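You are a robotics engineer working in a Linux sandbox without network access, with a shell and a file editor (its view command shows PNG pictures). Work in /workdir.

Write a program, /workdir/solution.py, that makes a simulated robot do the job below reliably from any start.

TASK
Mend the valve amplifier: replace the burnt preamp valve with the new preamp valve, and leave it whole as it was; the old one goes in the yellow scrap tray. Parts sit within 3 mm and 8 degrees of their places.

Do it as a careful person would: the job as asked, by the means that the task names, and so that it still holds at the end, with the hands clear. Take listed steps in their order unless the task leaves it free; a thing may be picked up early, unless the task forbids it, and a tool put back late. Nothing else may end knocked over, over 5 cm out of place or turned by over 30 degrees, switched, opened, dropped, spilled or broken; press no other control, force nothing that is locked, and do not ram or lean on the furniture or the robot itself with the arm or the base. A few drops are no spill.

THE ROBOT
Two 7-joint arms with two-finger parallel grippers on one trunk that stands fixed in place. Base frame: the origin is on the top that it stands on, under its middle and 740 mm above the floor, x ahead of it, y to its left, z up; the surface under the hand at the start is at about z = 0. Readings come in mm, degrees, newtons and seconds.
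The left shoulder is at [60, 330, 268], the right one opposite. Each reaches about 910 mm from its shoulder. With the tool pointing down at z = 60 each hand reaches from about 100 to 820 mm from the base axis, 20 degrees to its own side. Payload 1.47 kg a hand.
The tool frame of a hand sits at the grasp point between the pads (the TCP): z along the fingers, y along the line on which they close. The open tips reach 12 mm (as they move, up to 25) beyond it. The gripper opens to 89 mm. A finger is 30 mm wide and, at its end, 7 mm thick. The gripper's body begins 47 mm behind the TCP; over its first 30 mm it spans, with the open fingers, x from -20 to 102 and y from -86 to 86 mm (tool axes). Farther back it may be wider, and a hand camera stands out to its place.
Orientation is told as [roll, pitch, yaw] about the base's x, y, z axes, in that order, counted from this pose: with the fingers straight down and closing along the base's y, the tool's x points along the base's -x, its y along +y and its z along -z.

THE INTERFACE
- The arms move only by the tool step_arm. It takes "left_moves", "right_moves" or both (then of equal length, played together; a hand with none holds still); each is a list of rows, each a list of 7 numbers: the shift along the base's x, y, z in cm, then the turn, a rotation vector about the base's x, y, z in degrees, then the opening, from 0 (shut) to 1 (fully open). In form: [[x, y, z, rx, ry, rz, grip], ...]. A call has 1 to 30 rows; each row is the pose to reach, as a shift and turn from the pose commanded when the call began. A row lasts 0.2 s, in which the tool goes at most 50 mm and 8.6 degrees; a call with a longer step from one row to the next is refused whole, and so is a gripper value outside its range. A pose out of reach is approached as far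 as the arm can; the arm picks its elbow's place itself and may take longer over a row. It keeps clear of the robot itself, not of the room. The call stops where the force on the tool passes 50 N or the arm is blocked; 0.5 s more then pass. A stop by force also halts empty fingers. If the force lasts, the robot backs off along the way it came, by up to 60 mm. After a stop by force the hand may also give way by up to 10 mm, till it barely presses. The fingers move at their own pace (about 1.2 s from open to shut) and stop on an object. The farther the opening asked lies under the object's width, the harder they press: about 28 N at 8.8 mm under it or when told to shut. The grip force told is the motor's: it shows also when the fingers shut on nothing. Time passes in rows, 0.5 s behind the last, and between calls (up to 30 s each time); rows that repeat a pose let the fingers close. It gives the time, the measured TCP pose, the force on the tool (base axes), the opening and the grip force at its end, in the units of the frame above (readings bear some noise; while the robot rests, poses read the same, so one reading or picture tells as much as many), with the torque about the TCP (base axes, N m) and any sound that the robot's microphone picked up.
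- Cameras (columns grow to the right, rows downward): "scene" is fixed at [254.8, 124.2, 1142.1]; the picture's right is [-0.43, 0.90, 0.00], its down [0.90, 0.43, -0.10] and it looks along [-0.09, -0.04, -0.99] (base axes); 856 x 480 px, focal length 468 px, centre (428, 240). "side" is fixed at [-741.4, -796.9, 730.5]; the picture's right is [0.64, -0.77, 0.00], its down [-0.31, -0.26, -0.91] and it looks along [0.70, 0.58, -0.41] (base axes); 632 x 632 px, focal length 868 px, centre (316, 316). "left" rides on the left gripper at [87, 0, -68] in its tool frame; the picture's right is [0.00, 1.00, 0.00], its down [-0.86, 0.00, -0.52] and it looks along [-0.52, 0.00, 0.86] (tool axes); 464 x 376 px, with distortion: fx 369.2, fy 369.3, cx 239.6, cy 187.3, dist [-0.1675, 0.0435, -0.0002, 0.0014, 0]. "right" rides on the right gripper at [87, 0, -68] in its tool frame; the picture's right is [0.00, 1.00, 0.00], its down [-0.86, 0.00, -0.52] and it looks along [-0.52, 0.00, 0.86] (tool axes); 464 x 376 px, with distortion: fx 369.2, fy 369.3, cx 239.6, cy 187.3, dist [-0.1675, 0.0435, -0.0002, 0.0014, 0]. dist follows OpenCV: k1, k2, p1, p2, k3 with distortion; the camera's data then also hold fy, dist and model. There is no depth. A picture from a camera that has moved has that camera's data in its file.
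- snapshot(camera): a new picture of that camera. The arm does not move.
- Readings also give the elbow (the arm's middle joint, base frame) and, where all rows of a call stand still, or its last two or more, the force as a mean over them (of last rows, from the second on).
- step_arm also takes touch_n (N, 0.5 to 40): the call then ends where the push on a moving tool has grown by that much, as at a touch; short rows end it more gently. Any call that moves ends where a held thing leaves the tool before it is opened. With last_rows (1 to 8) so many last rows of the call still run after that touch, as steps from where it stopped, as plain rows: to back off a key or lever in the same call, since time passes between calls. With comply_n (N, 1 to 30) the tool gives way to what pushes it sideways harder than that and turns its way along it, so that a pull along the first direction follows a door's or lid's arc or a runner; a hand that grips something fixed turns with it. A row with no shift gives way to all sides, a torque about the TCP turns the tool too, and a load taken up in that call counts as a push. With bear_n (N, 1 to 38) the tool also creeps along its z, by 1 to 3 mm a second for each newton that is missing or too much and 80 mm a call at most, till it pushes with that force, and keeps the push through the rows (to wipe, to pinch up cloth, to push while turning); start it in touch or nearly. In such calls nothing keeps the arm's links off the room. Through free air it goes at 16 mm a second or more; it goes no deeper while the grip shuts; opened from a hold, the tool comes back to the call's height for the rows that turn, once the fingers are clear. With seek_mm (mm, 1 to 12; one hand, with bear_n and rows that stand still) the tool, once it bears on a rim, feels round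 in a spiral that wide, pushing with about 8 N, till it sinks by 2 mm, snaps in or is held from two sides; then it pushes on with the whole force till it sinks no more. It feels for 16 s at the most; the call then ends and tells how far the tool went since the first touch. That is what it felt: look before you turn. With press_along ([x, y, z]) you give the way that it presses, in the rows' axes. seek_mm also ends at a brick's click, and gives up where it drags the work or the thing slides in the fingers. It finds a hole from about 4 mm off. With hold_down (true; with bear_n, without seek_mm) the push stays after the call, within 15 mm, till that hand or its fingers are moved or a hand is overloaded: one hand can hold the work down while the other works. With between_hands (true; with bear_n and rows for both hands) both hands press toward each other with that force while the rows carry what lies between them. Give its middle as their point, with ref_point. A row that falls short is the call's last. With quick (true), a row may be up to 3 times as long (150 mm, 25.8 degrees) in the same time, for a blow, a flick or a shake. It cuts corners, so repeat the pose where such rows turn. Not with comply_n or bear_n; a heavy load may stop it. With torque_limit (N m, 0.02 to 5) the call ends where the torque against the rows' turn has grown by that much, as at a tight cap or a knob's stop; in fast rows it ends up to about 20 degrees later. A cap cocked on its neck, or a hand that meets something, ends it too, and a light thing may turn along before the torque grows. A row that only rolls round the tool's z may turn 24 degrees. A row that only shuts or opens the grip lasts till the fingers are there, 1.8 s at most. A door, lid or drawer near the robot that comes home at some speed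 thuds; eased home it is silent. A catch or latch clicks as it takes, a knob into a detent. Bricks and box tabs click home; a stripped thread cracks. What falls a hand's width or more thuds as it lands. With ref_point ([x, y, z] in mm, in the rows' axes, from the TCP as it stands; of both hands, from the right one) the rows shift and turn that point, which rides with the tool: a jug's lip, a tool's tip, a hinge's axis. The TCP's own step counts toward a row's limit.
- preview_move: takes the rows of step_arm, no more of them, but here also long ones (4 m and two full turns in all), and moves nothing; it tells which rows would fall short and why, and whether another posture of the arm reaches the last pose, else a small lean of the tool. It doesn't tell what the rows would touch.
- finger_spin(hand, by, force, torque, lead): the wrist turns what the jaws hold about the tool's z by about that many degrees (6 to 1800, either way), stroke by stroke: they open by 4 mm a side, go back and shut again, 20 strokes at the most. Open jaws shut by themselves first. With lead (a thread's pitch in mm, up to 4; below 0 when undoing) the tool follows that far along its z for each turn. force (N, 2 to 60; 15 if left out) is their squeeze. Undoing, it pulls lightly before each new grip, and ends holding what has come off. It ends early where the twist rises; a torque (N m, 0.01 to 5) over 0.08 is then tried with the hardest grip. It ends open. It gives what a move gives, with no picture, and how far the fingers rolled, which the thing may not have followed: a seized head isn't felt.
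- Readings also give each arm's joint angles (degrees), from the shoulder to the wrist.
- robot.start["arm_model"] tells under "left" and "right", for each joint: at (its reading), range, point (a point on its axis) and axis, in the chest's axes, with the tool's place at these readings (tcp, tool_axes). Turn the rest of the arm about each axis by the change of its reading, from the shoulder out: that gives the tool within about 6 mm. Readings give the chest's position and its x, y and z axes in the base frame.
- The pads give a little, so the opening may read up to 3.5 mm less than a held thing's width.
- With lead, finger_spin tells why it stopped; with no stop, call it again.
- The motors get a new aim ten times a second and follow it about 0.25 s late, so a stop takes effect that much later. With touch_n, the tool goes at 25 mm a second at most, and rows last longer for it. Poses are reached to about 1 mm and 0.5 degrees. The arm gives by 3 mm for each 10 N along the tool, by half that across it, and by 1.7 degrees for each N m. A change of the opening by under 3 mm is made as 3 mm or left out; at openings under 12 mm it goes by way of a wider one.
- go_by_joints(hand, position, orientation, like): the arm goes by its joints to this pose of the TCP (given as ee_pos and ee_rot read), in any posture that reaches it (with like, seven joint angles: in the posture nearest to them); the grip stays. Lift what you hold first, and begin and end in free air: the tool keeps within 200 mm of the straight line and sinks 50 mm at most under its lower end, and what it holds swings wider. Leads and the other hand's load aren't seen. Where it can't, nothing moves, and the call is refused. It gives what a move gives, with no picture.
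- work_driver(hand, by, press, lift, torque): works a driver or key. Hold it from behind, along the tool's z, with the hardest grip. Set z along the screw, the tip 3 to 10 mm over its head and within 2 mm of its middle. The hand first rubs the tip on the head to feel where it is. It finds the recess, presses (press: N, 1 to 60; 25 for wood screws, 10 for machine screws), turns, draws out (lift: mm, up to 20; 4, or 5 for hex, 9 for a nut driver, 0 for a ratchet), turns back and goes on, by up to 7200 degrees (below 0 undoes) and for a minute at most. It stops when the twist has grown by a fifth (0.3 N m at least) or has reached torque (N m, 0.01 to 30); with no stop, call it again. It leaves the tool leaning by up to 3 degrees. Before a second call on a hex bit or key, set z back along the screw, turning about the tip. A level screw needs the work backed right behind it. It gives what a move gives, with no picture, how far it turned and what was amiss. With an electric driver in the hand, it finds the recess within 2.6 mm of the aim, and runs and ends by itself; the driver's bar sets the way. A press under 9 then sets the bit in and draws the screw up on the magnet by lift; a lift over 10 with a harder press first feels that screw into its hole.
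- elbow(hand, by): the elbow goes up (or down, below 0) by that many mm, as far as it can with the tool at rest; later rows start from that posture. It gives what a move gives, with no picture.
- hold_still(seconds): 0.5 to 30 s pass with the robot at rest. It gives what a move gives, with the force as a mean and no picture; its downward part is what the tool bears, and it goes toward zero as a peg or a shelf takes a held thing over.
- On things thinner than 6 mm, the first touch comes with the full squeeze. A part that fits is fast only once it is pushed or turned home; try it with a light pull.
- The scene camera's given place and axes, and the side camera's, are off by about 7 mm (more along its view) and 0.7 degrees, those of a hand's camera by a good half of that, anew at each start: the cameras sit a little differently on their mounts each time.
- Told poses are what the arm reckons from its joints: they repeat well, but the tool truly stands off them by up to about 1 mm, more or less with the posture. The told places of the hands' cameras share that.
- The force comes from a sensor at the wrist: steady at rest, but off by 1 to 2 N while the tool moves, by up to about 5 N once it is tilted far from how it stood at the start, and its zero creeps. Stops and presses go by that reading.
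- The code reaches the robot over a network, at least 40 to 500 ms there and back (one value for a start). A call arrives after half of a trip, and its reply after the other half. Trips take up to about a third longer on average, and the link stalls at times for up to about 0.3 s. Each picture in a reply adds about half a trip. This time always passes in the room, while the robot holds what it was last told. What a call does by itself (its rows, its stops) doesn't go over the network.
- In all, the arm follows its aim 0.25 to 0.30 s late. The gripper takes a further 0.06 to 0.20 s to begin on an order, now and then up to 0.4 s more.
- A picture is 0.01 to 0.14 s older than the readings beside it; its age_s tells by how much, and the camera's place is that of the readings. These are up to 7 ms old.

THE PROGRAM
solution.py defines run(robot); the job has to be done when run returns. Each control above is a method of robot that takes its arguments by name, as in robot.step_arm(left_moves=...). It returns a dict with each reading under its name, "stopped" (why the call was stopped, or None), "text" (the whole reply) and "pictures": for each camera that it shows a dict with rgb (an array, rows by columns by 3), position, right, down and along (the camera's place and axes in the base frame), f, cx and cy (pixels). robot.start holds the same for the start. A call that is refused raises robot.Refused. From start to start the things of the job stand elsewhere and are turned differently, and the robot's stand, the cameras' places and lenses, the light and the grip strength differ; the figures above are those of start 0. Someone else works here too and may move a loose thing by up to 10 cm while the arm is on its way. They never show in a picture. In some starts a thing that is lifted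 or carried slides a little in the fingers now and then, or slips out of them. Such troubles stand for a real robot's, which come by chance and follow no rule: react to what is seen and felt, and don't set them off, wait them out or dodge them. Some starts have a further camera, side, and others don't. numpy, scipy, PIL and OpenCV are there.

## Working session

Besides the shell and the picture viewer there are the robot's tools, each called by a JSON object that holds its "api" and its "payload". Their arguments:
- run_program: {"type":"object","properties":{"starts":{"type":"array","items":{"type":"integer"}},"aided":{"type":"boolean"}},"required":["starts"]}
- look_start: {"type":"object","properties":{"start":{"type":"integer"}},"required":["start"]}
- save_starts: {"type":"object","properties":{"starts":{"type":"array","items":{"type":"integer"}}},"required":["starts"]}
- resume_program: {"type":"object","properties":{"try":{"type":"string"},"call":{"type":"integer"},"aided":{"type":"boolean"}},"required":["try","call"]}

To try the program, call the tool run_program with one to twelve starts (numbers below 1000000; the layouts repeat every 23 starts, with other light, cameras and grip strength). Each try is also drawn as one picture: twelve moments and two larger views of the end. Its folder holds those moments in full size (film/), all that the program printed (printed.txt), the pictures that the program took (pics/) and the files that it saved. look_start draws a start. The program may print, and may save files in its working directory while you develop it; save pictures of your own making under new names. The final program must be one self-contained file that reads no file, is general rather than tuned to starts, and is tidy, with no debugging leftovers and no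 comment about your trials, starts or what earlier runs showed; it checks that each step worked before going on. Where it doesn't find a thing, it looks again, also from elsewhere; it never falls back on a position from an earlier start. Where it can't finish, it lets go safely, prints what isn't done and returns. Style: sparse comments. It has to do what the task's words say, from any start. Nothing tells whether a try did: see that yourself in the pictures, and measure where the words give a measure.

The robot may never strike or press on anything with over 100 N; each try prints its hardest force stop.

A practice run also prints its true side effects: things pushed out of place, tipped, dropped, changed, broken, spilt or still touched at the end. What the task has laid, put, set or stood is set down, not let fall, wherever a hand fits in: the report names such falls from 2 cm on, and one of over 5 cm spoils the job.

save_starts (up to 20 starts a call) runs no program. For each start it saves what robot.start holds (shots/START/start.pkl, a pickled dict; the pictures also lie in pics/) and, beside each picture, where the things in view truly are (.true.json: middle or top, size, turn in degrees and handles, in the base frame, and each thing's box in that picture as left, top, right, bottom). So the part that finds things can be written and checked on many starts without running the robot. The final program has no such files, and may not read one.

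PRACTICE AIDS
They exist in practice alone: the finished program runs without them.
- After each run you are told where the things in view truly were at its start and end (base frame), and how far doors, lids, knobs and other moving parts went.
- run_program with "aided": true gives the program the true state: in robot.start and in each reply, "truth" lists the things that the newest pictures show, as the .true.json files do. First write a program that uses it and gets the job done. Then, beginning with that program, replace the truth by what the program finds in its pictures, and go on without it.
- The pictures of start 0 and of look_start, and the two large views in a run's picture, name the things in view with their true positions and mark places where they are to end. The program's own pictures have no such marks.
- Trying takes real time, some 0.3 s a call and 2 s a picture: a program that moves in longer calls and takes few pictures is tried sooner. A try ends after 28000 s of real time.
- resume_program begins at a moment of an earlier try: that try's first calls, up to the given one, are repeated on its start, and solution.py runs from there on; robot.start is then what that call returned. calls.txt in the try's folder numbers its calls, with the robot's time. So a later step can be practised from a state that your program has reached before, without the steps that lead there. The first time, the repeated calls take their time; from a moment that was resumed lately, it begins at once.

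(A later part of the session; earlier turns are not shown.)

{"api": "run_program", "payload": {"starts": [260,261,262,263,264,265,266,267,268,269,271,272], "aided": true}}

```text
start 260: the program ran to its end; ended at 296 s after 180 calls; force stops 0; side effects: none; picture: runs/040_start260/film.png
truly, at the start (base frame, mm): new preamp valve middle [67.0, -219.0, 39.0], turned -20.0 degrees; power valve middle [135.0, 20.0, 100.0], turned -90.0 degrees; rectifier valve middle [135.0, -36.0, 96.0], turned -90.0 degrees; valve shield middle [135.0, 76.0, 89.0], turned -90.0 degrees; valve cage middle [135.0, 20.0, 115.0], turned -90.0 degrees; yellow scrap tray top [265.0, -332.0, 4.0], turned 90.0 degrees; amplifier leaflet middle [456.0, 154.0, 133.0], turned -69.0 degrees; valve amplifier middle [158.0, 20.0, 59.0], turned -90.0 degrees; blue mini plug middle [374.0, -292.0, 5.0], turned 90.0 degrees; blue mini plug middle [374.0, -328.0, 5.0], turned 90.0 degrees; blue mini plug middle [374.0, -258.0, 5.0], turned 90.0 degrees; blue mini plug middle [374.0, -222.0, 5.0], turned 90.0 degrees; yellow scrap tray middle [265.0, -332.0, 13.0], turned -90.0 degrees; blue harness lead middle [449.0, -309.0, 2.0]; blue mini plug middle [374.0, -188.0, 5.0], turned 90.0 degrees; blue mini plug middle [374.0, -152.0, 5.0], turned 90.0 degrees
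truly, at the end (base frame, mm): new preamp valve middle [135.0, 76.0, 89.0], turned -89.0 degrees; power valve middle [135.0, 20.0, 100.0], turned -90.0 degrees; rectifier valve middle [135.0, -36.0, 96.0], turned -90.0 degrees; valve shield middle [135.0, 76.0, 89.0], turned -100.0 degrees; valve cage middle [135.0, 20.0, 115.0], turned -90.0 degrees; burnt preamp valve middle [265.0, -332.0, 31.0], turned -88.0 degrees; yellow scrap tray top [265.0, -332.0, 4.0], turned 90.0 degrees; valve amplifier middle [158.0, 20.0, 59.0], turned -90.0 degrees; spare valve board middle [102.0, -213.0, 11.0], turned -92.0 degrees; amplifier leaflet middle [456.0, 154.0, 133.0], turned -69.0 degrees
The amplifier is mended.

start 261: the program ran to its end; ended at 254 s after 156 calls; force stops 0; side effects: none; picture: runs/040_start261/film.png
truly, at the start (base frame, mm): new preamp valve middle [145.0, -181.0, 39.0], turned 73.0 degrees; power valve middle [135.0, 20.0, 100.0], turned -90.0 degrees; rectifier valve middle [135.0, -36.0, 96.0], turned -90.0 degrees; valve shield middle [135.0, 76.0, 89.0], turned -90.0 degrees; valve cage middle [135.0, 20.0, 115.0], turned -90.0 degrees; yellow scrap tray top [265.0, -332.0, 4.0], turned 90.0 degrees; amplifier leaflet middle [449.0, 138.0, 133.0], turned -91.0 degrees; blue mini plug middle [374.0, -292.0, 5.0], turned 90.0 degrees; blue mini plug middle [374.0, -258.0, 5.0], turned 90.0 degrees; blue mini plug middle [374.0, -328.0, 5.0], turned 90.0 degrees; blue mini plug middle [374.0, -222.0, 5.0], turned 90.0 degrees; blue mini plug middle [374.0, -188.0, 5.0], turned 90.0 degrees; blue harness lead middle [449.0, -309.0, 2.0]; yellow scrap tray middle [265.0, -332.0, 13.0], turned -90.0 degrees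; blue harness lead middle [449.0, -239.0, 2.0]; blue mini plug middle [374.0, -152.0, 5.0], turned 90.0 degrees
truly, at the end (base frame, mm): new preamp valve middle [135.0, 76.0, 89.0], turned -89.0 degrees; power valve middle [135.0, 20.0, 100.0], turned -90.0 degrees; rectifier valve middle [135.0, -36.0, 96.0], turned -90.0 degrees; valve shield middle [135.0, 76.0, 89.0], turned -90.0 degrees; valve cage middle [135.0, 20.0, 115.0], turned -90.0 degrees; burnt preamp valve middle [267.0, -334.0, 31.0], turned -88.0 degrees; yellow scrap tray top [265.0, -332.0, 4.0], turned 90.0 degrees; valve amplifier middle [158.0, 20.0, 59.0], turned -90.0 degrees; spare valve board middle [106.0, -206.0, 11.0], turned -91.0 degrees; amplifier leaflet middle [449.0, 138.0, 133.0], turned -91.0 degrees
The amplifier is mended.

start 262: the program ran to its end; ended at 265 s after 157 calls; force stops 0; side effects: none; picture: runs/040_start262/film.png
truly, at the start (base frame, mm): new preamp valve middle [69.0, -158.0, 39.0], turned 141.0 degrees; power valve middle [135.0, 20.0, 100.0], turned -90.0 degrees; rectifier valve middle [135.0, -36.0, 96.0], turned -90.0 degrees; valve shield middle [135.0, 76.0, 89.0], turned -90.0 degrees; valve cage middle [135.0, 20.0, 115.0], turned -90.0 degrees; yellow scrap tray top [265.0, -332.0, 4.0], turned 90.0 degrees; amplifier leaflet middle [462.0, 165.0, 133.0], turned -102.0 degrees; blue mini plug middle [374.0, -292.0, 5.0], turned 90.0 degrees; blue mini plug middle [374.0, -328.0, 5.0], turned 90.0 degrees; blue mini plug middle [374.0, -258.0, 5.0], turned 90.0 degrees; yellow scrap tray middle [265.0, -332.0, 13.0], turned -90.0 degrees; blue mini plug middle [374.0, -222.0, 5.0], turned 90.0 degrees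; valve amplifier middle [158.0, 20.0, 59.0], turned -90.0 degrees; blue harness lead middle [449.0, -309.0, 2.0]; blue mini plug middle [374.0, -188.0, 5.0], turned 90.0 degrees; blue harness lead middle [449.0, -239.0, 2.0]
truly, at the end (base frame, mm): new preamp valve middle [135.0, 76.0, 89.0], turned -91.0 degrees; power valve middle [135.0, 20.0, 100.0], turned -90.0 degrees; rectifier valve middle [135.0, -36.0, 96.0], turned -90.0 degrees; valve shield middle [135.0, 76.0, 89.0], turned -93.0 degrees; valve cage middle [135.0, 20.0, 115.0], turned -90.0 degrees; burnt preamp valve middle [267.0, -333.0, 31.0], turned -88.0 degrees; yellow scrap tray top [265.0, -332.0, 4.0], turned 90.0 degrees; valve amplifier middle [158.0, 20.0, 59.0], turned -90.0 degrees; spare valve board middle [96.0, -199.0, 11.0], turned -93.0 degrees; amplifier leaflet middle [462.0, 165.0, 133.0], turned -102.0 degrees; blue mini plug middle [374.0, -152.0, 5.0], turned 90.0 degrees; blue mini plug middle [374.0, -188.0, 5.0], turned 90.0 degrees
The amplifier is mended.

start 263: the program ran to its end; ended at 262 s after 161 calls; force stops 0; side effects: none; picture: runs/040_start263/film.png
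truly, at the start (base frame, mm): new preamp valve middle [43.0, -174.0, 27.0], turned 100.0 degrees; power valve middle [135.0, 70.0, 100.0], turned -90.0 degrees; rectifier valve middle [135.0, 14.0, 96.0], turned -90.0 degrees; valve shield middle [135.0, 126.0, 89.0], turned -90.0 degrees; valve cage middle [135.0, 70.0, 115.0], turned -90.0 degrees; yellow scrap tray top [265.0, -282.0, 4.0], turned 90.0 degrees; amplifier leaflet middle [445.0, 136.0, 133.0], turned -90.0 degrees; blue mini plug middle [374.0, -172.0, 5.0], turned 90.0 degrees; blue mini plug middle [374.0, -138.0, 5.0], turned 90.0 degrees; blue mini plug middle [374.0, -208.0, 5.0], turned 90.0 degrees; blue mini plug middle [374.0, -102.0, 5.0], turned 90.0 degrees; blue mini plug middle [374.0, -242.0, 5.0], turned 90.0 degrees; blue harness lead middle [449.0, -189.0, 2.0]; blue mini plug middle [374.0, -278.0, 5.0], turned 90.0 degrees; blue harness lead middle [449.0, -119.0, 2.0]; valve amplifier middle [158.0, 70.0, 59.0], turned -90.0 degrees
truly, at the end (base frame, mm): new preamp valve middle [135.0, 126.0, 89.0], turned -91.0 degrees; power valve middle [135.0, 70.0, 100.0], turned -90.0 degrees; rectifier valve middle [135.0, 14.0, 96.0], turned -90.0 degrees; valve shield middle [135.0, 126.0, 89.0], turned -80.0 degrees; valve cage middle [135.0, 70.0, 115.0], turned -90.0 degrees; burnt preamp valve middle [268.0, -281.0, 31.0], turned -74.0 degrees; yellow scrap tray top [265.0, -282.0, 4.0], turned 90.0 degrees; valve amplifier middle [158.0, 70.0, 59.0], turned -90.0 degrees; amplifier leaflet middle [445.0, 136.0, 133.0], turned -90.0 degrees; spare valve board middle [98.0, -213.0, 11.0], turned -103.0 degrees
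The amplifier is mended.

start 264: the program ran to its end; ended at 287 s after 185 calls; force stops 0; side effects: none; picture: runs/040_start264/film.png
truly, at the start (base frame, mm): new preamp valve middle [159.0, -254.0, 39.0], turned 90.0 degrees; power valve middle [135.0, 20.0, 100.0], turned -90.0 degrees; rectifier valve middle [135.0, -36.0, 96.0], turned -90.0 degrees; valve shield middle [135.0, 76.0, 89.0], turned -90.0 degrees; valve cage middle [135.0, 20.0, 115.0], turned -90.0 degrees; yellow scrap tray top [265.0, -332.0, 4.0], turned 90.0 degrees; amplifier leaflet middle [451.0, 173.0, 133.0], turned -104.0 degrees; blue mini plug middle [374.0, -328.0, 5.0], turned 90.0 degrees; blue mini plug middle [374.0, -292.0, 5.0], turned 90.0 degrees; yellow scrap tray middle [265.0, -332.0, 13.0], turned -90.0 degrees; blue mini plug middle [374.0, -258.0, 5.0], turned 90.0 degrees; blue harness lead middle [449.0, -169.0, 2.0]; blue mini plug middle [374.0, -222.0, 5.0], turned 90.0 degrees; blue mini plug middle [374.0, -152.0, 5.0], turned 90.0 degrees; blue harness lead middle [449.0, -309.0, 2.0]; blue mini plug middle [374.0, -188.0, 5.0], turned 90.0 degrees
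truly, at the end (base frame, mm): power valve middle [135.0, 20.0, 100.0], turned -90.0 degrees; rectifier valve middle [135.0, -36.0, 96.0], turned -90.0 degrees; valve shield middle [135.0, 76.0, 89.0], turned -90.0 degrees; valve cage middle [135.0, 20.0, 115.0], turned -90.0 degrees; burnt preamp valve middle [268.0, -333.0, 31.0], turned -92.0 degrees; yellow scrap tray top [265.0, -332.0, 4.0], turned 90.0 degrees; valve amplifier middle [158.0, 20.0, 59.0], turned -90.0 degrees; spare valve board middle [124.0, -209.0, 11.0], turned -83.0 degrees; amplifier leaflet middle [451.0, 173.0, 133.0], turned -104.0 degrees; blue mini plug middle [374.0, -152.0, 5.0], turned 90.0 degrees; blue mini plug middle [374.0, -188.0, 5.0], turned 90.0 degrees
The amplifier is mended.

start 265: the program ran to its end; ended at 366 s after 196 calls; force stops 0; side effects: none; picture: runs/040_start265/film.png
truly, at the start (base frame, mm): new preamp valve middle [143.0, -159.0, 27.0], turned 72.0 degrees; valve cage middle [135.0, 20.0, 115.0], turned -90.0 degrees; yellow scrap tray top [265.0, -332.0, 4.0], turned 90.0 degrees; amplifier leaflet middle [447.0, 134.0, 133.0], turned -90.0 degrees; blue mini plug middle [374.0, -222.0, 5.0], turned 90.0 degrees; blue mini plug middle [374.0, -258.0, 5.0], turned 90.0 degrees; blue mini plug middle [374.0, -188.0, 5.0], turned 90.0 degrees; blue mini plug middle [374.0, -292.0, 5.0], turned 90.0 degrees; blue mini plug middle [374.0, -152.0, 5.0], turned 90.0 degrees; yellow scrap tray middle [265.0, -332.0, 13.0], turned -90.0 degrees; blue mini plug middle [374.0, -328.0, 5.0], turned 90.0 degrees; blue harness lead middle [449.0, -239.0, 2.0]; blue harness lead middle [449.0, -169.0, 2.0]; blue harness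 lead middle [449.0, -309.0, 2.0]
truly, at the end (base frame, mm): new preamp valve middle [135.0, 76.0, 89.0], turned -91.0 degrees; valve cage middle [135.0, 20.0, 115.0], turned -90.0 degrees; burnt preamp valve middle [267.0, -333.0, 31.0], turned -74.0 degrees; yellow scrap tray top [265.0, -332.0, 4.0], turned 90.0 degrees; valve amplifier middle [158.0, 20.0, 59.0], turned -90.0 degrees; spare valve board middle [88.0, -187.0, 11.0], turned -88.0 degrees; amplifier leaflet middle [447.0, 134.0, 133.0], turned -90.0 degrees; blue mini plug middle [374.0, -152.0, 5.0], turned 90.0 degrees; blue mini plug middle [374.0, -188.0, 5.0], turned 90.0 degrees
The amplifier is mended.

start 266: the program ran to its end; ended at 266 s after 159 calls; force stops 0; side effects: none; picture: runs/040_start266/film.png
truly, at the start (base frame, mm): new preamp valve middle [120.0, -114.0, 39.0], turned -14.0 degrees; power valve middle [135.0, 70.0, 100.0], turned -90.0 degrees; rectifier valve middle [135.0, 14.0, 96.0], turned -90.0 degrees; valve shield middle [135.0, 126.0, 89.0], turned -90.0 degrees; valve cage middle [135.0, 70.0, 115.0], turned -90.0 degrees; yellow scrap tray top [265.0, -282.0, 4.0], turned 90.0 degrees; amplifier leaflet middle [458.0, 160.0, 133.0], turned -72.0 degrees; blue mini plug middle [374.0, -138.0, 5.0], turned 90.0 degrees; blue mini plug middle [374.0, -102.0, 5.0], turned 90.0 degrees; blue mini plug middle [374.0, -172.0, 5.0], turned 90.0 degrees; blue mini plug middle [374.0, -208.0, 5.0], turned 90.0 degrees; blue harness lead middle [449.0, -119.0, 2.0]; blue harness lead middle [449.0, -189.0, 2.0]; blue mini plug middle [374.0, -242.0, 5.0], turned 90.0 degrees; blue mini plug middle [374.0, -278.0, 5.0], turned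 90.0 degrees; blue harness lead middle [449.0, -259.0, 2.0]
truly, at the end (base frame, mm): new preamp valve middle [135.0, 126.0, 89.0], turned -90.0 degrees; power valve middle [135.0, 70.0, 100.0], turned -90.0 degrees; rectifier valve middle [135.0, 14.0, 96.0], turned -90.0 degrees; valve shield middle [135.0, 126.0, 89.0], turned -90.0 degrees; valve cage middle [135.0, 70.0, 115.0], turned -90.0 degrees; burnt preamp valve middle [268.0, -282.0, 31.0], turned -92.0 degrees; yellow scrap tray top [265.0, -282.0, 4.0], turned 90.0 degrees; valve amplifier middle [158.0, 70.0, 59.0], turned -90.0 degrees; spare valve board middle [95.0, -155.0, 11.0], turned -86.0 degrees; amplifier leaflet middle [458.0, 160.0, 133.0], turned -72.0 degrees; blue mini plug middle [374.0, -102.0, 5.0], turned 90.0 degrees; blue mini plug middle [374.0, -138.0, 5.0], turned 90.0 degrees
The amplifier is mended.

start 267: the program ran to its end; ended at 308 s after 180 calls; force stops 0; side effects: none; picture: runs/040_start267/film.png
truly, at the start (base frame, mm): new preamp valve middle [117.0, -235.0, 39.0], turned 1.0 degrees; power valve middle [135.0, 20.0, 100.0], turned -90.0 degrees; rectifier valve middle [135.0, -36.0, 96.0], turned -90.0 degrees; valve shield middle [135.0, 76.0, 89.0], turned -90.0 degrees; valve cage middle [135.0, 20.0, 115.0], turned -90.0 degrees; yellow scrap tray top [265.0, -332.0, 4.0], turned 90.0 degrees; amplifier leaflet middle [447.0, 83.0, 133.0], turned -87.0 degrees; valve amplifier middle [158.0, 20.0, 59.0], turned -90.0 degrees; yellow scrap tray middle [265.0, -332.0, 13.0], turned -90.0 degrees; blue mini plug middle [374.0, -328.0, 5.0], turned 90.0 degrees; blue mini plug middle [374.0, -292.0, 5.0], turned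 90.0 degrees; blue mini plug middle [374.0, -258.0, 5.0], turned 90.0 degrees; blue mini plug middle [374.0, -222.0, 5.0], turned 90.0 degrees; blue harness lead middle [449.0, -309.0, 2.0]; blue mini plug middle [374.0, -152.0, 5.0], turned 90.0 degrees; blue mini plug middle [374.0, -188.0, 5.0], turned 90.0 degrees
truly, at the end (base frame, mm): new preamp valve middle [135.0, 76.0, 89.0], turned -90.0 degrees; power valve middle [135.0, 20.0, 100.0], turned -90.0 degrees; rectifier valve middle [135.0, -36.0, 96.0], turned -90.0 degrees; valve shield middle [135.0, 76.0, 89.0], turned -90.0 degrees; valve cage middle [135.0, 20.0, 115.0], turned -90.0 degrees; burnt preamp valve middle [267.0, -333.0, 31.0], turned -88.0 degrees; valve amplifier middle [158.0, 20.0, 59.0], turned -90.0 degrees; spare valve board middle [113.0, -206.0, 11.0], turned -97.0 degrees; amplifier leaflet middle [447.0, 83.0, 133.0], turned -87.0 degrees; blue mini plug middle [374.0, -152.0, 5.0], turned 90.0 degrees; blue mini plug middle [374.0, -188.0, 5.0], turned 90.0 degrees
The amplifier is mended.

start 268: the program ran to its end; ended at 940 s after 621 calls; force stops 0; side effects: none; picture: runs/040_start268/film.png
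truly, at the start (base frame, mm): new preamp valve middle [104.0, -179.0, 39.0], turned -86.0 degrees; power valve middle [135.0, 20.0, 100.0], turned -90.0 degrees; rectifier valve middle [135.0, -36.0, 96.0], turned -90.0 degrees; valve shield middle [135.0, 76.0, 89.0], turned -90.0 degrees; valve cage middle [135.0, 20.0, 115.0], turned -90.0 degrees; yellow scrap tray top [265.0, -332.0, 4.0], turned 90.0 degrees; amplifier leaflet middle [466.0, 103.0, 133.0], turned -92.0 degrees; valve amplifier middle [158.0, 20.0, 59.0], turned -90.0 degrees
truly, at the end (base frame, mm): new preamp valve middle [135.0, 76.0, 89.0], turned -91.0 degrees; power valve middle [135.0, 20.0, 100.0], turned -90.0 degrees; rectifier valve middle [135.0, -36.0, 96.0], turned -90.0 degrees; valve shield middle [164.0, 648.0, 29.0], turned -12.0 degrees; valve cage middle [294.0, 483.0, 55.0], turned -90.0 degrees; burnt preamp valve middle [265.0, -332.0, 31.0], turned -88.0 degrees; yellow scrap tray top [265.0, -332.0, 4.0], turned 90.0 degrees; valve amplifier middle [158.0, 20.0, 59.0], turned -90.0 degrees; amplifier leaflet middle [466.0, 103.0, 133.0], turned -92.0 degrees
Trouble: the arm was stopped on its way.
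Trouble: the shield is nowhere to be seen.
Trouble: the shield is nowhere to be seen.
Trouble: the shield is nowhere to be seen.
Trouble: the shield is nowhere to be seen.
Trouble: the shield is nowhere to be seen.
Not done: put the shield back, put the cage back.

start 269: the program ran to its end; ended at 348 s after 181 calls; force stops 0; side effects: none; picture: runs/040_start269/film.png
truly, at the start (base frame, mm): new preamp valve middle [156.0, -268.0, 27.0], turned -16.0 degrees; valve cage middle [135.0, 20.0, 115.0], turned -90.0 degrees; amplifier leaflet middle [456.0, 192.0, 133.0], turned -95.0 degrees; blue mini plug middle [374.0, -328.0, 5.0], turned 90.0 degrees; blue harness lead middle [449.0, -310.0, 2.0]; blue mini plug middle [374.0, -292.0, 5.0], turned 90.0 degrees; blue mini plug middle [374.0, -258.0, 5.0], turned 90.0 degrees; yellow scrap tray middle [265.0, -332.0, 13.0], turned -90.0 degrees; blue harness lead middle [449.0, -240.0, 2.0]; blue mini plug middle [374.0, -222.0, 5.0], turned 90.0 degrees; blue mini plug middle [374.0, -152.0, 5.0], turned 90.0 degrees; blue harness lead middle [449.0, -170.0, 2.0]; blue mini plug middle [374.0, -188.0, 5.0], turned 90.0 degrees; valve amplifier middle [158.0, 20.0, 59.0], turned -90.0 degrees
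truly, at the end (base frame, mm): new preamp valve middle [135.0, 76.0, 89.0], turned -91.0 degrees; valve cage middle [135.0, 20.0, 115.0], turned -90.0 degrees; burnt preamp valve middle [264.0, -331.0, 31.0], turned -91.0 degrees; yellow scrap tray top [265.0, -332.0, 4.0], turned 90.0 degrees; valve amplifier middle [158.0, 20.0, 59.0], turned -90.0 degrees; spare valve board middle [100.0, -210.0, 11.0], turned -90.0 degrees; amplifier leaflet middle [456.0, 192.0, 133.0], turned -95.0 degrees; blue mini plug middle [374.0, -152.0, 5.0], turned 90.0 degrees; blue mini plug middle [374.0, -188.0, 5.0], turned 90.0 degrees
The amplifier is mended.

start 271: the program ran to its end; ended at 976 s after 527 calls; force stops 0; side effects: none; picture: runs/040_start271/film.png
truly, at the start (base frame, mm): new preamp valve middle [35.0, -217.0, 10.0], turned 95.0 degrees; power valve middle [135.0, 20.0, 100.0], turned -90.0 degrees; rectifier valve middle [135.0, -36.0, 96.0], turned -90.0 degrees; valve shield middle [135.0, 76.0, 89.0], turned -90.0 degrees; valve cage middle [135.0, 20.0, 115.0], turned -90.0 degrees; yellow scrap tray top [265.0, -332.0, 4.0], turned 90.0 degrees; amplifier leaflet middle [447.0, 123.0, 133.0], turned -94.0 degrees; valve amplifier middle [158.0, 20.0, 59.0], turned -90.0 degrees; blue mini plug middle [374.0, -152.0, 5.0], turned 90.0 degrees; blue mini plug middle [374.0, -328.0, 5.0], turned 90.0 degrees; yellow scrap tray middle [265.0, -332.0, 13.0], turned -90.0 degrees; blue harness lead middle [449.0, -169.0, 2.0]; blue mini plug middle [374.0, -292.0, 5.0], turned 90.0 degrees; blue mini plug middle [374.0, -188.0, 5.0], turned 90.0 degrees; blue mini plug middle [374.0, -258.0, 5.0], turned 90.0 degrees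; blue mini plug middle [374.0, -222.0, 5.0], turned 90.0 degrees
truly, at the end (base frame, mm): new preamp valve middle [-42.0, -156.0, 11.0], turned 42.0 degrees; power valve middle [135.0, 20.0, 100.0], turned -90.0 degrees; rectifier valve middle [135.0, -36.0, 96.0], turned -90.0 degrees; valve shield middle [261.0, 249.0, 29.0], turned -38.0 degrees; valve cage middle [294.0, 482.0, 55.0], turned -90.0 degrees; burnt preamp valve middle [267.0, -331.0, 31.0], turned -76.0 degrees; yellow scrap tray top [265.0, -332.0, 4.0], turned 90.0 degrees; valve amplifier middle [158.0, 20.0, 59.0], turned -90.0 degrees; amplifier leaflet middle [447.0, 123.0, 133.0], turned -94.0 degrees
Trouble: the new valve is nowhere to be seen.
Trouble: the new valve is nowhere to be seen.
Trouble: the new valve is nowhere to be seen.
Trouble: the new valve is nowhere to be seen.
Trouble: the new valve is nowhere to be seen.
Trouble: the new valve is nowhere to be seen.
Not done: fit the new valve, put the shield back, put the cage back.

start 272: the program ran to its end; ended at 299 s after 192 calls; force stops 0; side effects: none; picture: runs/040_start272/film.png
truly, at the start (base frame, mm): new preamp valve middle [195.0, -240.0, 10.0], turned 97.0 degrees; rectifier valve middle [135.0, -36.0, 96.0], turned -90.0 degrees; valve cage middle [135.0, 20.0, 115.0], turned -90.0 degrees; yellow scrap tray top [265.0, -332.0, 4.0], turned 90.0 degrees; amplifier leaflet middle [443.0, 84.0, 133.0], turned -87.0 degrees; blue harness lead middle [449.0, -169.0, 2.0]; blue mini plug middle [374.0, -152.0, 5.0], turned 90.0 degrees; blue mini plug middle [374.0, -188.0, 5.0], turned 90.0 degrees; yellow scrap tray middle [265.0, -332.0, 13.0], turned -90.0 degrees;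 valve amplifier middle [158.0, 20.0, 59.0], turned -90.0 degrees; blue mini plug middle [374.0, -222.0, 5.0], turned 90.0 degrees; blue mini plug middle [374.0, -258.0, 5.0], turned 90.0 degrees; blue mini plug middle [374.0, -292.0, 5.0], turned 90.0 degrees; blue harness lead middle [449.0, -239.0, 2.0]; blue mini plug middle [374.0, -328.0, 5.0], turned 90.0 degrees
truly, at the end (base frame, mm): new preamp valve middle [135.0, 76.0, 89.0], turned -91.0 degrees; rectifier valve middle [135.0, -36.0, 96.0], turned -90.0 degrees; valve cage middle [135.0, 20.0, 115.0], turned -90.0 degrees; burnt preamp valve middle [268.0, -333.0, 31.0], turned -88.0 degrees; yellow scrap tray top [265.0, -332.0, 4.0], turned 90.0 degrees; valve amplifier middle [158.0, 20.0, 59.0], turned -90.0 degrees; amplifier leaflet middle [443.0, 84.0, 133.0], turned -87.0 degrees; spare valve board middle [102.0, -213.0, 11.0], turned -91.0 degrees; blue mini plug middle [374.0, -152.0, 5.0], turned 90.0 degrees; blue mini plug middle [374.0, -188.0, 5.0], turned 90.0 degrees
The amplifier is mended.
```

```bash
cd /workdir/runs; grep -n TROUBLE 040_start268/log.txt | head; n=$(grep -n TROUBLE 040_start268/log.txt | head -1 | cut -d: -f1); sed -n "$((n-45)),$((n+60))p" 040_start268/log.txt | cut -c1-230
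```

```text
140:TROUBLE the arm was stopped on its way | T [312.0, 205.0, 13.0] -124.0 90
274:TROUBLE the shield is nowhere to be seen | T [164.0, 648.0, 29.0] -12.0 180
331:TROUBLE the shield is nowhere to be seen | T [164.0, 648.0, 29.0] -12.0 180
388:TROUBLE the shield is nowhere to be seen | T [164.0, 648.0, 29.0] -12.0 180
444:TROUBLE the shield is nowhere to be seen | T [164.0, 648.0, 29.0] -12.0 180
514:TROUBLE the shield is nowhere to be seen | T [164.0, 648.0, 29.0] -12.0 180
found [ 103.21 -177.94   12.     -4.93    0.  ] 0.54 | T [104.0, -179.0, 39.0] -86.0 0
stripe [0.01 0.04 0.49 0.3 ] 220 | T [104.0, -179.0, 39.0] -86.0 0
93 step l t 153.2 [91.2, -167.5, 147.0] [0.0, 0.1, -44.9] F [0.2, 0.1, 0.1] M [0.0, 0.03, 0.02] w 38.8 J [54, 12, 33, 117, -8, 52, -132]  
95 step l t 156.1 [103.5, -177.8, 102.2] [0.1, 0.1, 13.3] F [-0.1, 0.3, -0.2] M [-0.03, 0.02, 0.01] w 38.8 J [62, 18, 23, 117, -9, 46, -74]  
grasp 13.81 39 [ 103.21 -177.94   60.  ] [ 0.    0.   13.43]
96 snap new_valve_over
sight [ 0.69  1.47 -0.  ] 3.95 | T [104.0, -179.0, 39.0] -86.0 0
97 step l t 157.6 [103.4, -177.7, 102.3] [0.1, 0.1, 13.2] F [-0.2, 0.1, -0.3] M [0.0, -0.01, 0.01] w 38.8 J [62, 18, 23, 117, -9, 46, -74]  
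98 step l t 160.3 [103.8, -177.0, 60.4] [0.1, 0.1, 13.2] F [0.3, -0.1, 0.0] M [0.03, 0.05, 0.02] w 38.8 J [63, 23, 22, 118, -13, 40, -72] {'touch_n': 4} 
99 step l t 162.0 [103.8, -177.0, 60.5] [0.1, 0.1, 13.2] F [0.2, -0.3, 0.1] M [0.07, 0.04, 0.02] w 20.8 J [63, 23, 22, 118, -13, 40, -72]  
100 snap new_valve_grip
stripe [0.78] 350 | T [103.0, -177.0, 39.0] -86.0 0
refit new valve 1 [ 0.09 -0.   -0.   -0.    0.   -0.89] 1.0 | T [103.0, -177.0, 39.0] -86.0 0
101 step l t 164.7 [103.5, -177.3, 86.5] [0.1, 0.1, 13.2] F [0.2, 0.2, -0.3] M [-0.02, 0.04, 0.01] w 20.8 J [62, 20, 23, 118, -11, 44, -73]  
103 step l t 168.9 [136.3, 75.6, 152.1] [0.2, 0.1, 9.1] F [0.3, -0.1, -0.3] M [0.02, 0.05, 0.01] w 20.8 J [58, -37, 15, 161, 11, 55, -106]  
104 snap socket
refit socket 1 [-0.37 -0.07 -0.   -0.   -0.    0.  ] 1.0 | T [135.0, 76.0, 131.0] -90.0 0
stripe [0.86] 0 | T [135.0, 76.0, 131.0] -90.0 0
refit new valve 1 [-0.   -0.   -0.35  0.   -0.    0.05] 0.78 | T [135.0, 76.0, 131.0] -90.0 0
refit new valve 1 [-0.   -0.   -0.38  0.   -0.    0.07] 0.82 | T [135.0, 76.0, 131.0] -90.0 0
refit new valve 1 [-0.   -0.   -0.49  0.   -0.    0.06] 0.86 | T [135.0, 76.0, 131.0] -90.0 0
105 step l t 171.1 [135.5, 74.9, 126.2] [-0.1, 0.0, 9.1] F [0.0, -0.1, -0.1] M [0.02, 0.0, 0.02] w 20.8 J [58, -34, 16, 164, 11, 49, -106]  
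106 step l t 172.8 [135.7, 75.9, 117.4] [-0.1, 0.0, 9.1] F [0.1, 0.4, 0.4] M [0.1, 0.06, 0.01] w 20.8 J [58, -33, 16, 165, 12, 47, -106] {'touch_n': 4} ["stopped in row 5 (left hand): the force on the tool changed by as much as wa
107 step l t 175.5 [135.8, 75.5, 110.0] [0.2, 0.0, 9.1] F [-2.3, 7.9, 16.3] M [0.31, 0.11, 0.02] w 20.8 J [58, -31, 16, 166, 12, 45, -106] {'bear_n': 16} ['heard: snap']
108 step l t 176.6 [135.8, 75.6, 110.0] [0.1, 0.0, 9.1] F [-1.2, 3.1, 6.0] M [0.19, 0.02, 0.02] w 20.8 J [58, -32, 16, 166, 12, 45, -106]  
109 step l t 178.3 [135.7, 75.8, 110.0] [-0.1, 0.0, 9.1] F [-0.3, -0.1, 0.2] M [0.02, -0.03, 0.0] w 34.4 J [59, -32, 16, 166, 12, 45, -106]  
110 step l t 180.1 [136.1, 75.8, 149.5] [-0.1, 0.0, 9.1] F [-0.4, -0.1, -0.2] M [0.02, -0.06, 0.01] w 34.4 J [59, -38, 14, 162, 11, 54, -106]  
111 snap new_valve_home
112 step l t 181.6 [135.9, 75.6, 149.4] [-0.1, 0.0, 0.1] F [0.0, 0.3, -0.5] M [-0.04, 0.01, 0.0] w 34.4 J [60, -37, 12, 162, 9, 54, -114]  
113 snap new_valve_home
stripe [0.82] 0 | T [135.0, 76.0, 89.0] -91.0 0
refit new valve 1 [ 0.   -0.   -0.22 -0.   -0.   -0.03] 0.75 | T [135.0, 76.0, 89.0] -91.0 0
off [-0.    0.   -0.22] -0.03 0.75 | T [135.0, 76.0, 89.0] -91.0 0
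114 step l t 184.5 [135.9, 75.6, 149.4] [-0.1, 0.0, 0.0] F [0.0, -0.1, -0.4] M [0.03, 0.01, 0.0] w 43.6 J [61, -37, 12, 162, 9, 54, -114]  
116 step l t 188.3 [294.5, 232.9, 93.1] [0.1, 0.1, 74.8] F [-0.3, -0.2, 0.0] M [0.04, -0.04, 0.01] w 43.6 J [21, -31, 1, 169, 0, 41, -83]  
grasp 15.23 44 [294.1  233.46  51.  ] [ 0.   -0.   74.91]
117 snap shield_over
refit shield 1 [ 0.36  0.47  0.    0.   -0.    0.  ] 0.65 | T [294.0, 234.0, 29.0] -30.0 0
118 step l t 189.7 [294.3, 232.9, 93.1] [0.1, 0.0, 74.8] F [0.2, -0.1, -0.2] M [0.02, 0.04, 0.01] w 43.6 J [21, -31, 1, 169, 0, 41, -83]  
119 step l t 192.4 [294.3, 234.3, 51.2] [0.1, 0.0, 74.8] F [-0.1, -0.2, -0.2] M [0.03, 0.0, 0.0] w 43.6 J [21, -21, 0, 172, 0, 29, -83] {'touch_n': 4} 
120 step l t 193.9 [294.3, 234.3, 51.2] [0.1, 0.0, 74.8] F [0.0, 0.1, 0.0] M [-0.02, -0.01, 0.01] w 25.6 J [21, -21, 0, 172, 0, 29, -83]  
121 snap shield_grip
refit shield 1 [ 0.35  0.03 -0.    0.    0.    0.  ] 0.85 | T [294.0, 234.0, 29.0] -30.0 0
122 step l t 196.7 [294.5, 234.3, 76.8] [0.1, 0.0, 74.8] F [0.4, 0.1, -0.4] M [-0.01, 0.06, 0.0] w 25.6 J [21, -27, 0, 170, 0, 36, -83]  
124 step l t 198.9 [230.8, 212.8, 133.0] [-0.1, 0.1, 50.6] F [0.3, 0.0, -0.1] M [0.01, 0.04, 0.02] w 0.0 J [32, -53, 2, 173, 2, 59, -96]  ['stopped in row 6 (left hand): the held thing left the tool; the commanded pose is now the 
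TROUBLE the arm was stopped on its way | T [312.0, 205.0, 13.0] -124.0 90
125 step l t 201.8 [230.2, 212.9, 232.9] [0.0, 0.2, 50.7] F [0.1, -0.5, -0.6] M [0.09, 0.02, 0.0] w 0.0 J [32, -57, 1, 158, 1, 79, -96]  
126 step l t 203.6 [230.4, 212.7, 233.0] [0.0, 0.2, 50.7] F [-0.1, -0.1, -0.2] M [0.02, -0.01, 0.01] w 56.0 J [32, -57, 1, 158, 1, 79, -96]  
128 step l t 206.7 [195.6, 211.4, 271.7] [-0.1, 0.0, -0.1] F [0.0, 0.0, -0.1] M [0.02, 0.01, 0.0] w 56.0 J [50, -64, -5, 154, -4, 89, -132]  
129 snap shield_far
131 step l t 210.5 [210.4, 131.6, 248.7] [-0.1, -0.2, 75.0] F [-0.3, -0.1, 0.0] M [0.01, -0.03, 0.01] w 56.0 J [29, -49, 18, 151, 13, 77, -66]  
132 snap shield_far
134 step l t 215.5 [310.8, 234.9, 248.8] [0.1, -0.1, -165.0] F [0.0, -0.1, -0.5] M [0.01, 0.01, 0.0] w 56.0 J [-14, -48, 26, 148, 20, 77, 15]  
135 snap shield_far
lead [336.61 190.98   0.   329.33  90.  ] -0.19
137 step l t 221.5 [310.3, 224.1, 120.6] [-0.2, 0.0, -89.9] F [0.2, -0.3, 0.0] M [0.05, 0.04, 0.0] w 56.0 J [-29, -49, 54, 161, 44, 61, 78]  
138 snap shield_near
139 elbo l t 223.5 [311.1, 223.0, 120.6] [0.0, -0.1, -90.0] F [0.1, 0.1, -0.2] M [-0.01, 0.03, 0.0] w 56.0 J [18, -30, 4, 164, 3, 46, 110] {'by': 120} ['left hand out of reach, approached as far as the arm can: row 1']
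141 step l t 227.0 [301.7, 202.8, 135.1] [0.0, 0.2, -164.9] F [0.1, -0.1, -0.2] M [0.03, 0.01, 0.01] w 56.0 J [35, -33, -7, 163, -5, 50, 47]  
142 snap shield_near
144 step l t 231.1 [316.9, 188.5, 120.7] [0.0, 0.1, 105.2] F [-0.1, -0.1, 0.2] M [0.01, 0.0, 0.01] w 56.0 J [53, -28, -26, 160, -16, 46, -33]  
145 snap shield_near
found [289.43 219.91   0.   148.8   90.  ] -0.59 | T [312.0, 205.0, 13.0] -124.0 90
146 step l t 235.5 [316.9, 188.5, 120.8] [0.0, 0.1, 104.8] F [-0.1, 0.3, 0.1] M [-0.03, 0.0, 0.0] w 44.0 J [53, -28, -26, 160, -16, 46, -33]  
147 preview left hand would fall short: row 14, 15, 16 (row 14: joint 4, 7 at its end (1 is at the shoulder); short by 4.0 mm and 11
148 preview left hand would fall short: row 13, 14, 15, 16 (row 13: the arm would meet the robot's body; short by 2.0 mm and 3.0 deg
149 preview left hand would fall short: row 13, 14, 15, 16 (row 13: the arm would meet the robot's body; short by 6.0 mm and 14.0 de
150 preview left hand would fall short: row 14, 15, 16 (row 14: joint 4, 7 at its end (1 is at the shoulder); short by 3.0 mm and 8.
151 preview left hand would fall short: row 13, 14, 15, 16 (row 13: the arm would meet the robot's body; short by 6.0 mm and 12.0 de
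152 preview left hand would fall short: row 14, 15, 16 (row 14: joint 4, 7 at its end (1 is at the shoulder); short by 6.0 mm and 12
153 preview left hand would fall short: row 16, 17 (row 16: joint 4, 7 at its end (1 is at the shoulder); short by 4.0 mm and 10.0 d
154 preview left hand would fall short: row 14, 15, 16, 17 (row 14: the arm would meet the robot's body; short by 2.0 mm and 4.0 deg
155 preview left hand would fall short: row 16, 17 (row 16: joint 4, 7 at its end (1 is at the shoulder); short by 7.0 mm and 11.0 d
156 step l t 239.3 [317.0, 188.5, 120.7] [0.0, 0.1, 104.8] F [0.1, -0.1, -0.1] M [0.02, 0.02, 0.0] w 37.2 J [53, -28, -26, 160, -16, 46, -33]  
157 preview left hand would fall short: row 14, 15, 16 (row 14: joint 4, 7 at its end (1 is at the shoulder); short by 4.0 mm and 11
158 preview left hand would fall short: row 13, 14, 15, 16 (row 13: the arm would meet the robot's body; short by 2.0 mm and 3.0 deg
159 preview left hand would fall short: row 13, 14, 15, 16 (row 13: the arm would meet the robot's body; short by 6.0 mm and 14.0 de
160 preview left hand would fall short: row 14, 15, 16 (row 14: joint 4, 7 at its end (1 is at the shoulder); short by 3.0 mm and 8.
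161 preview left hand would fall short: row 13, 14, 15, 16 (row 13: the arm would meet the robot's body; short by 6.0 mm and 12.0 de
162 preview left hand would fall short: row 14, 15, 16 (row 14: joint 4, 7 at its end (1 is at the shoulder); short by 6.0 mm and 12
163 preview left hand would fall short: row 16, 17 (row 16: joint 4, 7 at its end (1 is at the shoulder); short by 4.0 mm and 10.0 d
164 preview left hand would fall short: row 14, 15, 16, 17 (row 14: the arm would meet the robot's body; short by 2.0 mm and 4.0 deg
165 preview left hand would fall short: row 16, 17 (row 16: joint 4, 7 at its end (1 is at the shoulder); short by 7.0 mm and 11.0 d
166 step l t 243.1 [317.0, 188.5, 120.7] [0.0, 0.1, 104.8] F [-0.1, 0.0, 0.0] M [0.01, 0.0, 0.0] w 44.0 J [53, -28, -26, 160, -16, 46, -33]  
168 step l t 246.9 [307.1, 209.1, 73.5] [0.1, 30.2, 149.0] F [-0.3, -0.2, 0.3] M [0.01, -0.02, 0.04] w 44.0 J [47, -31, -57, 176, -111, 6, 68]  
grasp 188.27 44 [306.75 209.42  31.62] [-38.69  10.8  144.41]
169 snap shield_over
sight [ 1.18 -1.06  0.  ] -3.28 | T [312.0, 205.0, 13.0] -124.0 90
170 step l t 248.3 [307.0, 208.9, 73.6] [0.1, 30.1, 149.0] F [-0.1, -0.1, 0.1] M [0.01, -0.03, 0.03] w 44.0 J [47, -31, -56, 176, -110, 6, 68]  
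171 step l t 251.0 [306.6, 209.2, 32.3] [0.1, 30.1, 149.0] F [-0.4, 0.0, 0.5] M [0.01, -0.03, 0.03] w 44.0 J [77, -35, -87, 172, -134, 19, 85] {'touch_n': 4} 
172 step l t 252.5 [306.5, 209.2, 32.2] [0.1, 30.1, 149.0] F [-0.2, -0.1, 0.3] M [-0.01, -0.03, 0.02] w 26.0 J [77, -35, -87, 172, -134, 19, 85]  
173 step l t 255.0 [306.7, 209.1, 57.0] [0.1, 30.1, 148.9] F [-0.1, -0.1, -0.6] M [-0.01, -0.05, 0.03] w 26.0 J [61, -31, -70, 174, -123, 11, 79]  
174 elbo l t 257.2 [307.6, 209.6, 57.7] [0.0, 29.9, 148.8] F [-0.3, 0.0, 0.1] M [0.0, -0.04, 0.03] w 26.0 J [45, -15, -28, 163, -172, 0, 157] {'by': 120} ['left hand out of reach, approached as far as the arm can: row 1']
176 step l t 262.9 [163.0, 640.0, 58.7] [0.0, 29.9, -105.2] F [0.1, -0.1, -0.1] M [0.04, 0.02, 0.01] w 26.0 J [-54, -6, -24, 156, -153, 0, 148]  
177 step l t 265.8 [164.0, 639.4, 31.7] [0.0, 29.9, -105.3] F [-0.2, -0.2, -0.2] M [0.04, -0.02, -0.02] w 26.0 J [-44, 0, -28, 154, -170, 4, 172] {'touch_n': 2} ["stopped in row 11 (left hand): the force on the tool changed by as 
178 step l t 267.1 [164.0, 639.5, 31.7] [0.0, 29.9, -105.3] F [0.0, -0.3, 0.1] M [0.05, 0.0, 0.0] w 39.6 J [-44, 0, -28, 154, -170, 4, 172]  
179 step l t 268.8 [163.1, 639.4, 74.1] [0.0, 29.9, -105.3] F [0.1, 0.1, -0.5] M [0.04, 0.01, 0.0] w 39.6 J [-65, -9, -17, 157, -141, -2, 133]  
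180 step l t 270.4 [163.2, 639.2, 73.9] [0.0, 29.9, -105.3] F [-0.1, 0.0, -0.7] M [0.06, -0.03, -0.02] w 43.6 J [-65, -9, -17, 157, -141, -2, 133]  
182 step l t 272.0 [162.7, 632.9, 73.0] [0.0, 43.8, -105.4] F [0.2, -0.3, -0.1] M [0.06, 0.03, 0.02] w 43.6 J [-44, -19, -36, 168, -160, 17, 150]  
grasp 89.99 44 [162.12 632.43  31.2 ] [ 40.1   30.72 -99.24]
183 snap shield_over
sight [-2.21 -2.78 -0.  ] -0.29 | T [166.0, 645.0, 13.0] -15.0 90
184 step l t 273.4 [162.7, 633.0, 73.0] [0.0, 43.8, -105.3] F [0.0, 0.0, 0.1] M [0.01, 0.01, 0.0] w 43.6 J [-44, -19, -36, 168, -160, 17, 150]  
185 step l t 276.1 [162.1, 632.2, 31.5] [0.0, 43.8, -105.3] F [-0.2, -0.1, -0.1] M [0.03, -0.03, -0.03] w 43.6 J [-14, -11, -62, 168, -168, 27, 160] {'touch_n': 4} 
186 step l t 277.6 [162.1, 632.0, 31.4] [0.0, 43.8, -105.3] F [-0.1, 0.0, 0.1] M [0.01, -0.02, -0.02] w 26.0 J [-14, -11, -62, 168, -167, 27, 160]  
187 step l t 280.1 [161.7, 632.2, 57.7] [0.1, 43.8, -105.3] F [0.1, 0.3, -0.4] M [0.01, 0.02, 0.0] w 26.0 J [-24, -22, -60, 169, -158, 23, 140]  
```

```bash
cd /workdir/runs; n=$(grep -n TROUBLE 040_start271/log.txt | head -1 | cut -d: -f1); m=$(grep -n 'new_valve_far' 040_start271/log.txt | head -1 | cut -d: -f1); sed -n "$((m-2)),$((n+3))p" 040_start271/log.txt | grep -v ' step l ' | cut -c1-200
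```

```text
74 snap new_valve_far
77 snap new_valve_far
80 snap new_valve_far
lead [  23.57 -214.68    0.    185.93   90.  ] 6.9
83 snap new_valve_near
86 snap new_valve_near
89 snap new_valve_near
92 snap new_valve_near
found [  23.18 -215.94    0.    181.95   90.  ] 4.15 | T [35.0, -217.0, 10.0] 95.0 90
94 preview left hand would fall short: row 17 (row 17: the arm would meet the robot's body; short by 41.0 mm and 0.0 degrees; no cl
95 preview left hand would fall short: row 17 (row 17: the arm would meet the robot's body; short by 41.0 mm and 0.0 degrees; no cl
96 preview left hand would fall short: row 17 (row 17: the arm would meet the robot's body; short by 41.0 mm and 0.0 degrees; no cl
grasp 341.68 29 [  28.45 -209.11   30.95] [-18.    -0.31   1.93]
99 snap new_valve_over
sight [-0.49  5.94  0.  ] -6.99 | T [-42.0, -156.0, 11.0] 42.0 90
104 snap new_valve_far
107 snap new_valve_far
110 snap new_valve_far
lead [ -29.5  -168.22    0.    312.82   90.  ] -1.88
113 snap new_valve_near
116 snap new_valve_near
119 snap new_valve_near
122 snap new_valve_near
found [ -28.91 -168.34    0.    315.1    90.  ] -3.95 | T [-42.0, -156.0, 11.0] 42.0 90
125 snap new_valve_far
128 snap new_valve_far
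131 snap new_valve_far
134 snap new_valve_far
138 snap new_valve_far
141 snap new_valve_far
144 snap new_valve_far
147 snap new_valve_far
148 elbo l t 263.7 [227.7, -28.7, 282.5] [0.0, 0.0, 45.1] F [-0.3, 0.1, 0.0] M [-0.01, -0.03, 0.0] w 51.6 J [38, -17, 23, 124, 7, 72, -76] {'by': 120} ['left hand out of reach, approached as far as th
151 snap new_valve_far
lead [135.21  68.07  60.    68.74  90.  ] -1.72
154 snap new_valve_near
155 elbo l t 278.1 [137.3, 75.8, 192.4] [0.2, 0.0, -120.1] F [-0.3, 0.0, 0.2] M [0.0, -0.04, 0.0] w 51.2 J [67, -40, 5, 157, 3, 63, 129] {'by': 120} ['left hand out of reach, approached as far as the 
158 snap new_valve_near
161 snap new_valve_near
164 snap new_valve_near
found [ 92.23  81.34   0.   -17.69   0.  ] -7.91 | T [-42.0, -156.0, 11.0] 42.0 90
lead [ 87.16 -12.12  60.   -14.29   0.  ] -1.78
165 elbo l t 300.4 [111.1, 62.2, 192.2] [-0.1, 0.0, -29.9] F [-0.3, 0.1, 0.1] M [-0.01, -0.05, 0.0] w 51.2 J [90, -39, -10, 156, -7, 62, -124] {'by': 120} ['left hand out of reach, approached as far a
168 snap new_valve_near
171 snap new_valve_near
174 snap new_valve_near
177 snap new_valve_near
found [88.69  0.49  0.   77.88 35.35] -5.17 | T [-42.0, -156.0, 11.0] 42.0 90
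180 snap new_valve_far
183 snap new_valve_far
186 snap new_valve_far
189 snap new_valve_far
192 snap new_valve_far
195 snap new_valve_far
TROUBLE the new valve is nowhere to be seen | T [-42.0, -156.0, 11.0] 42.0 90
```

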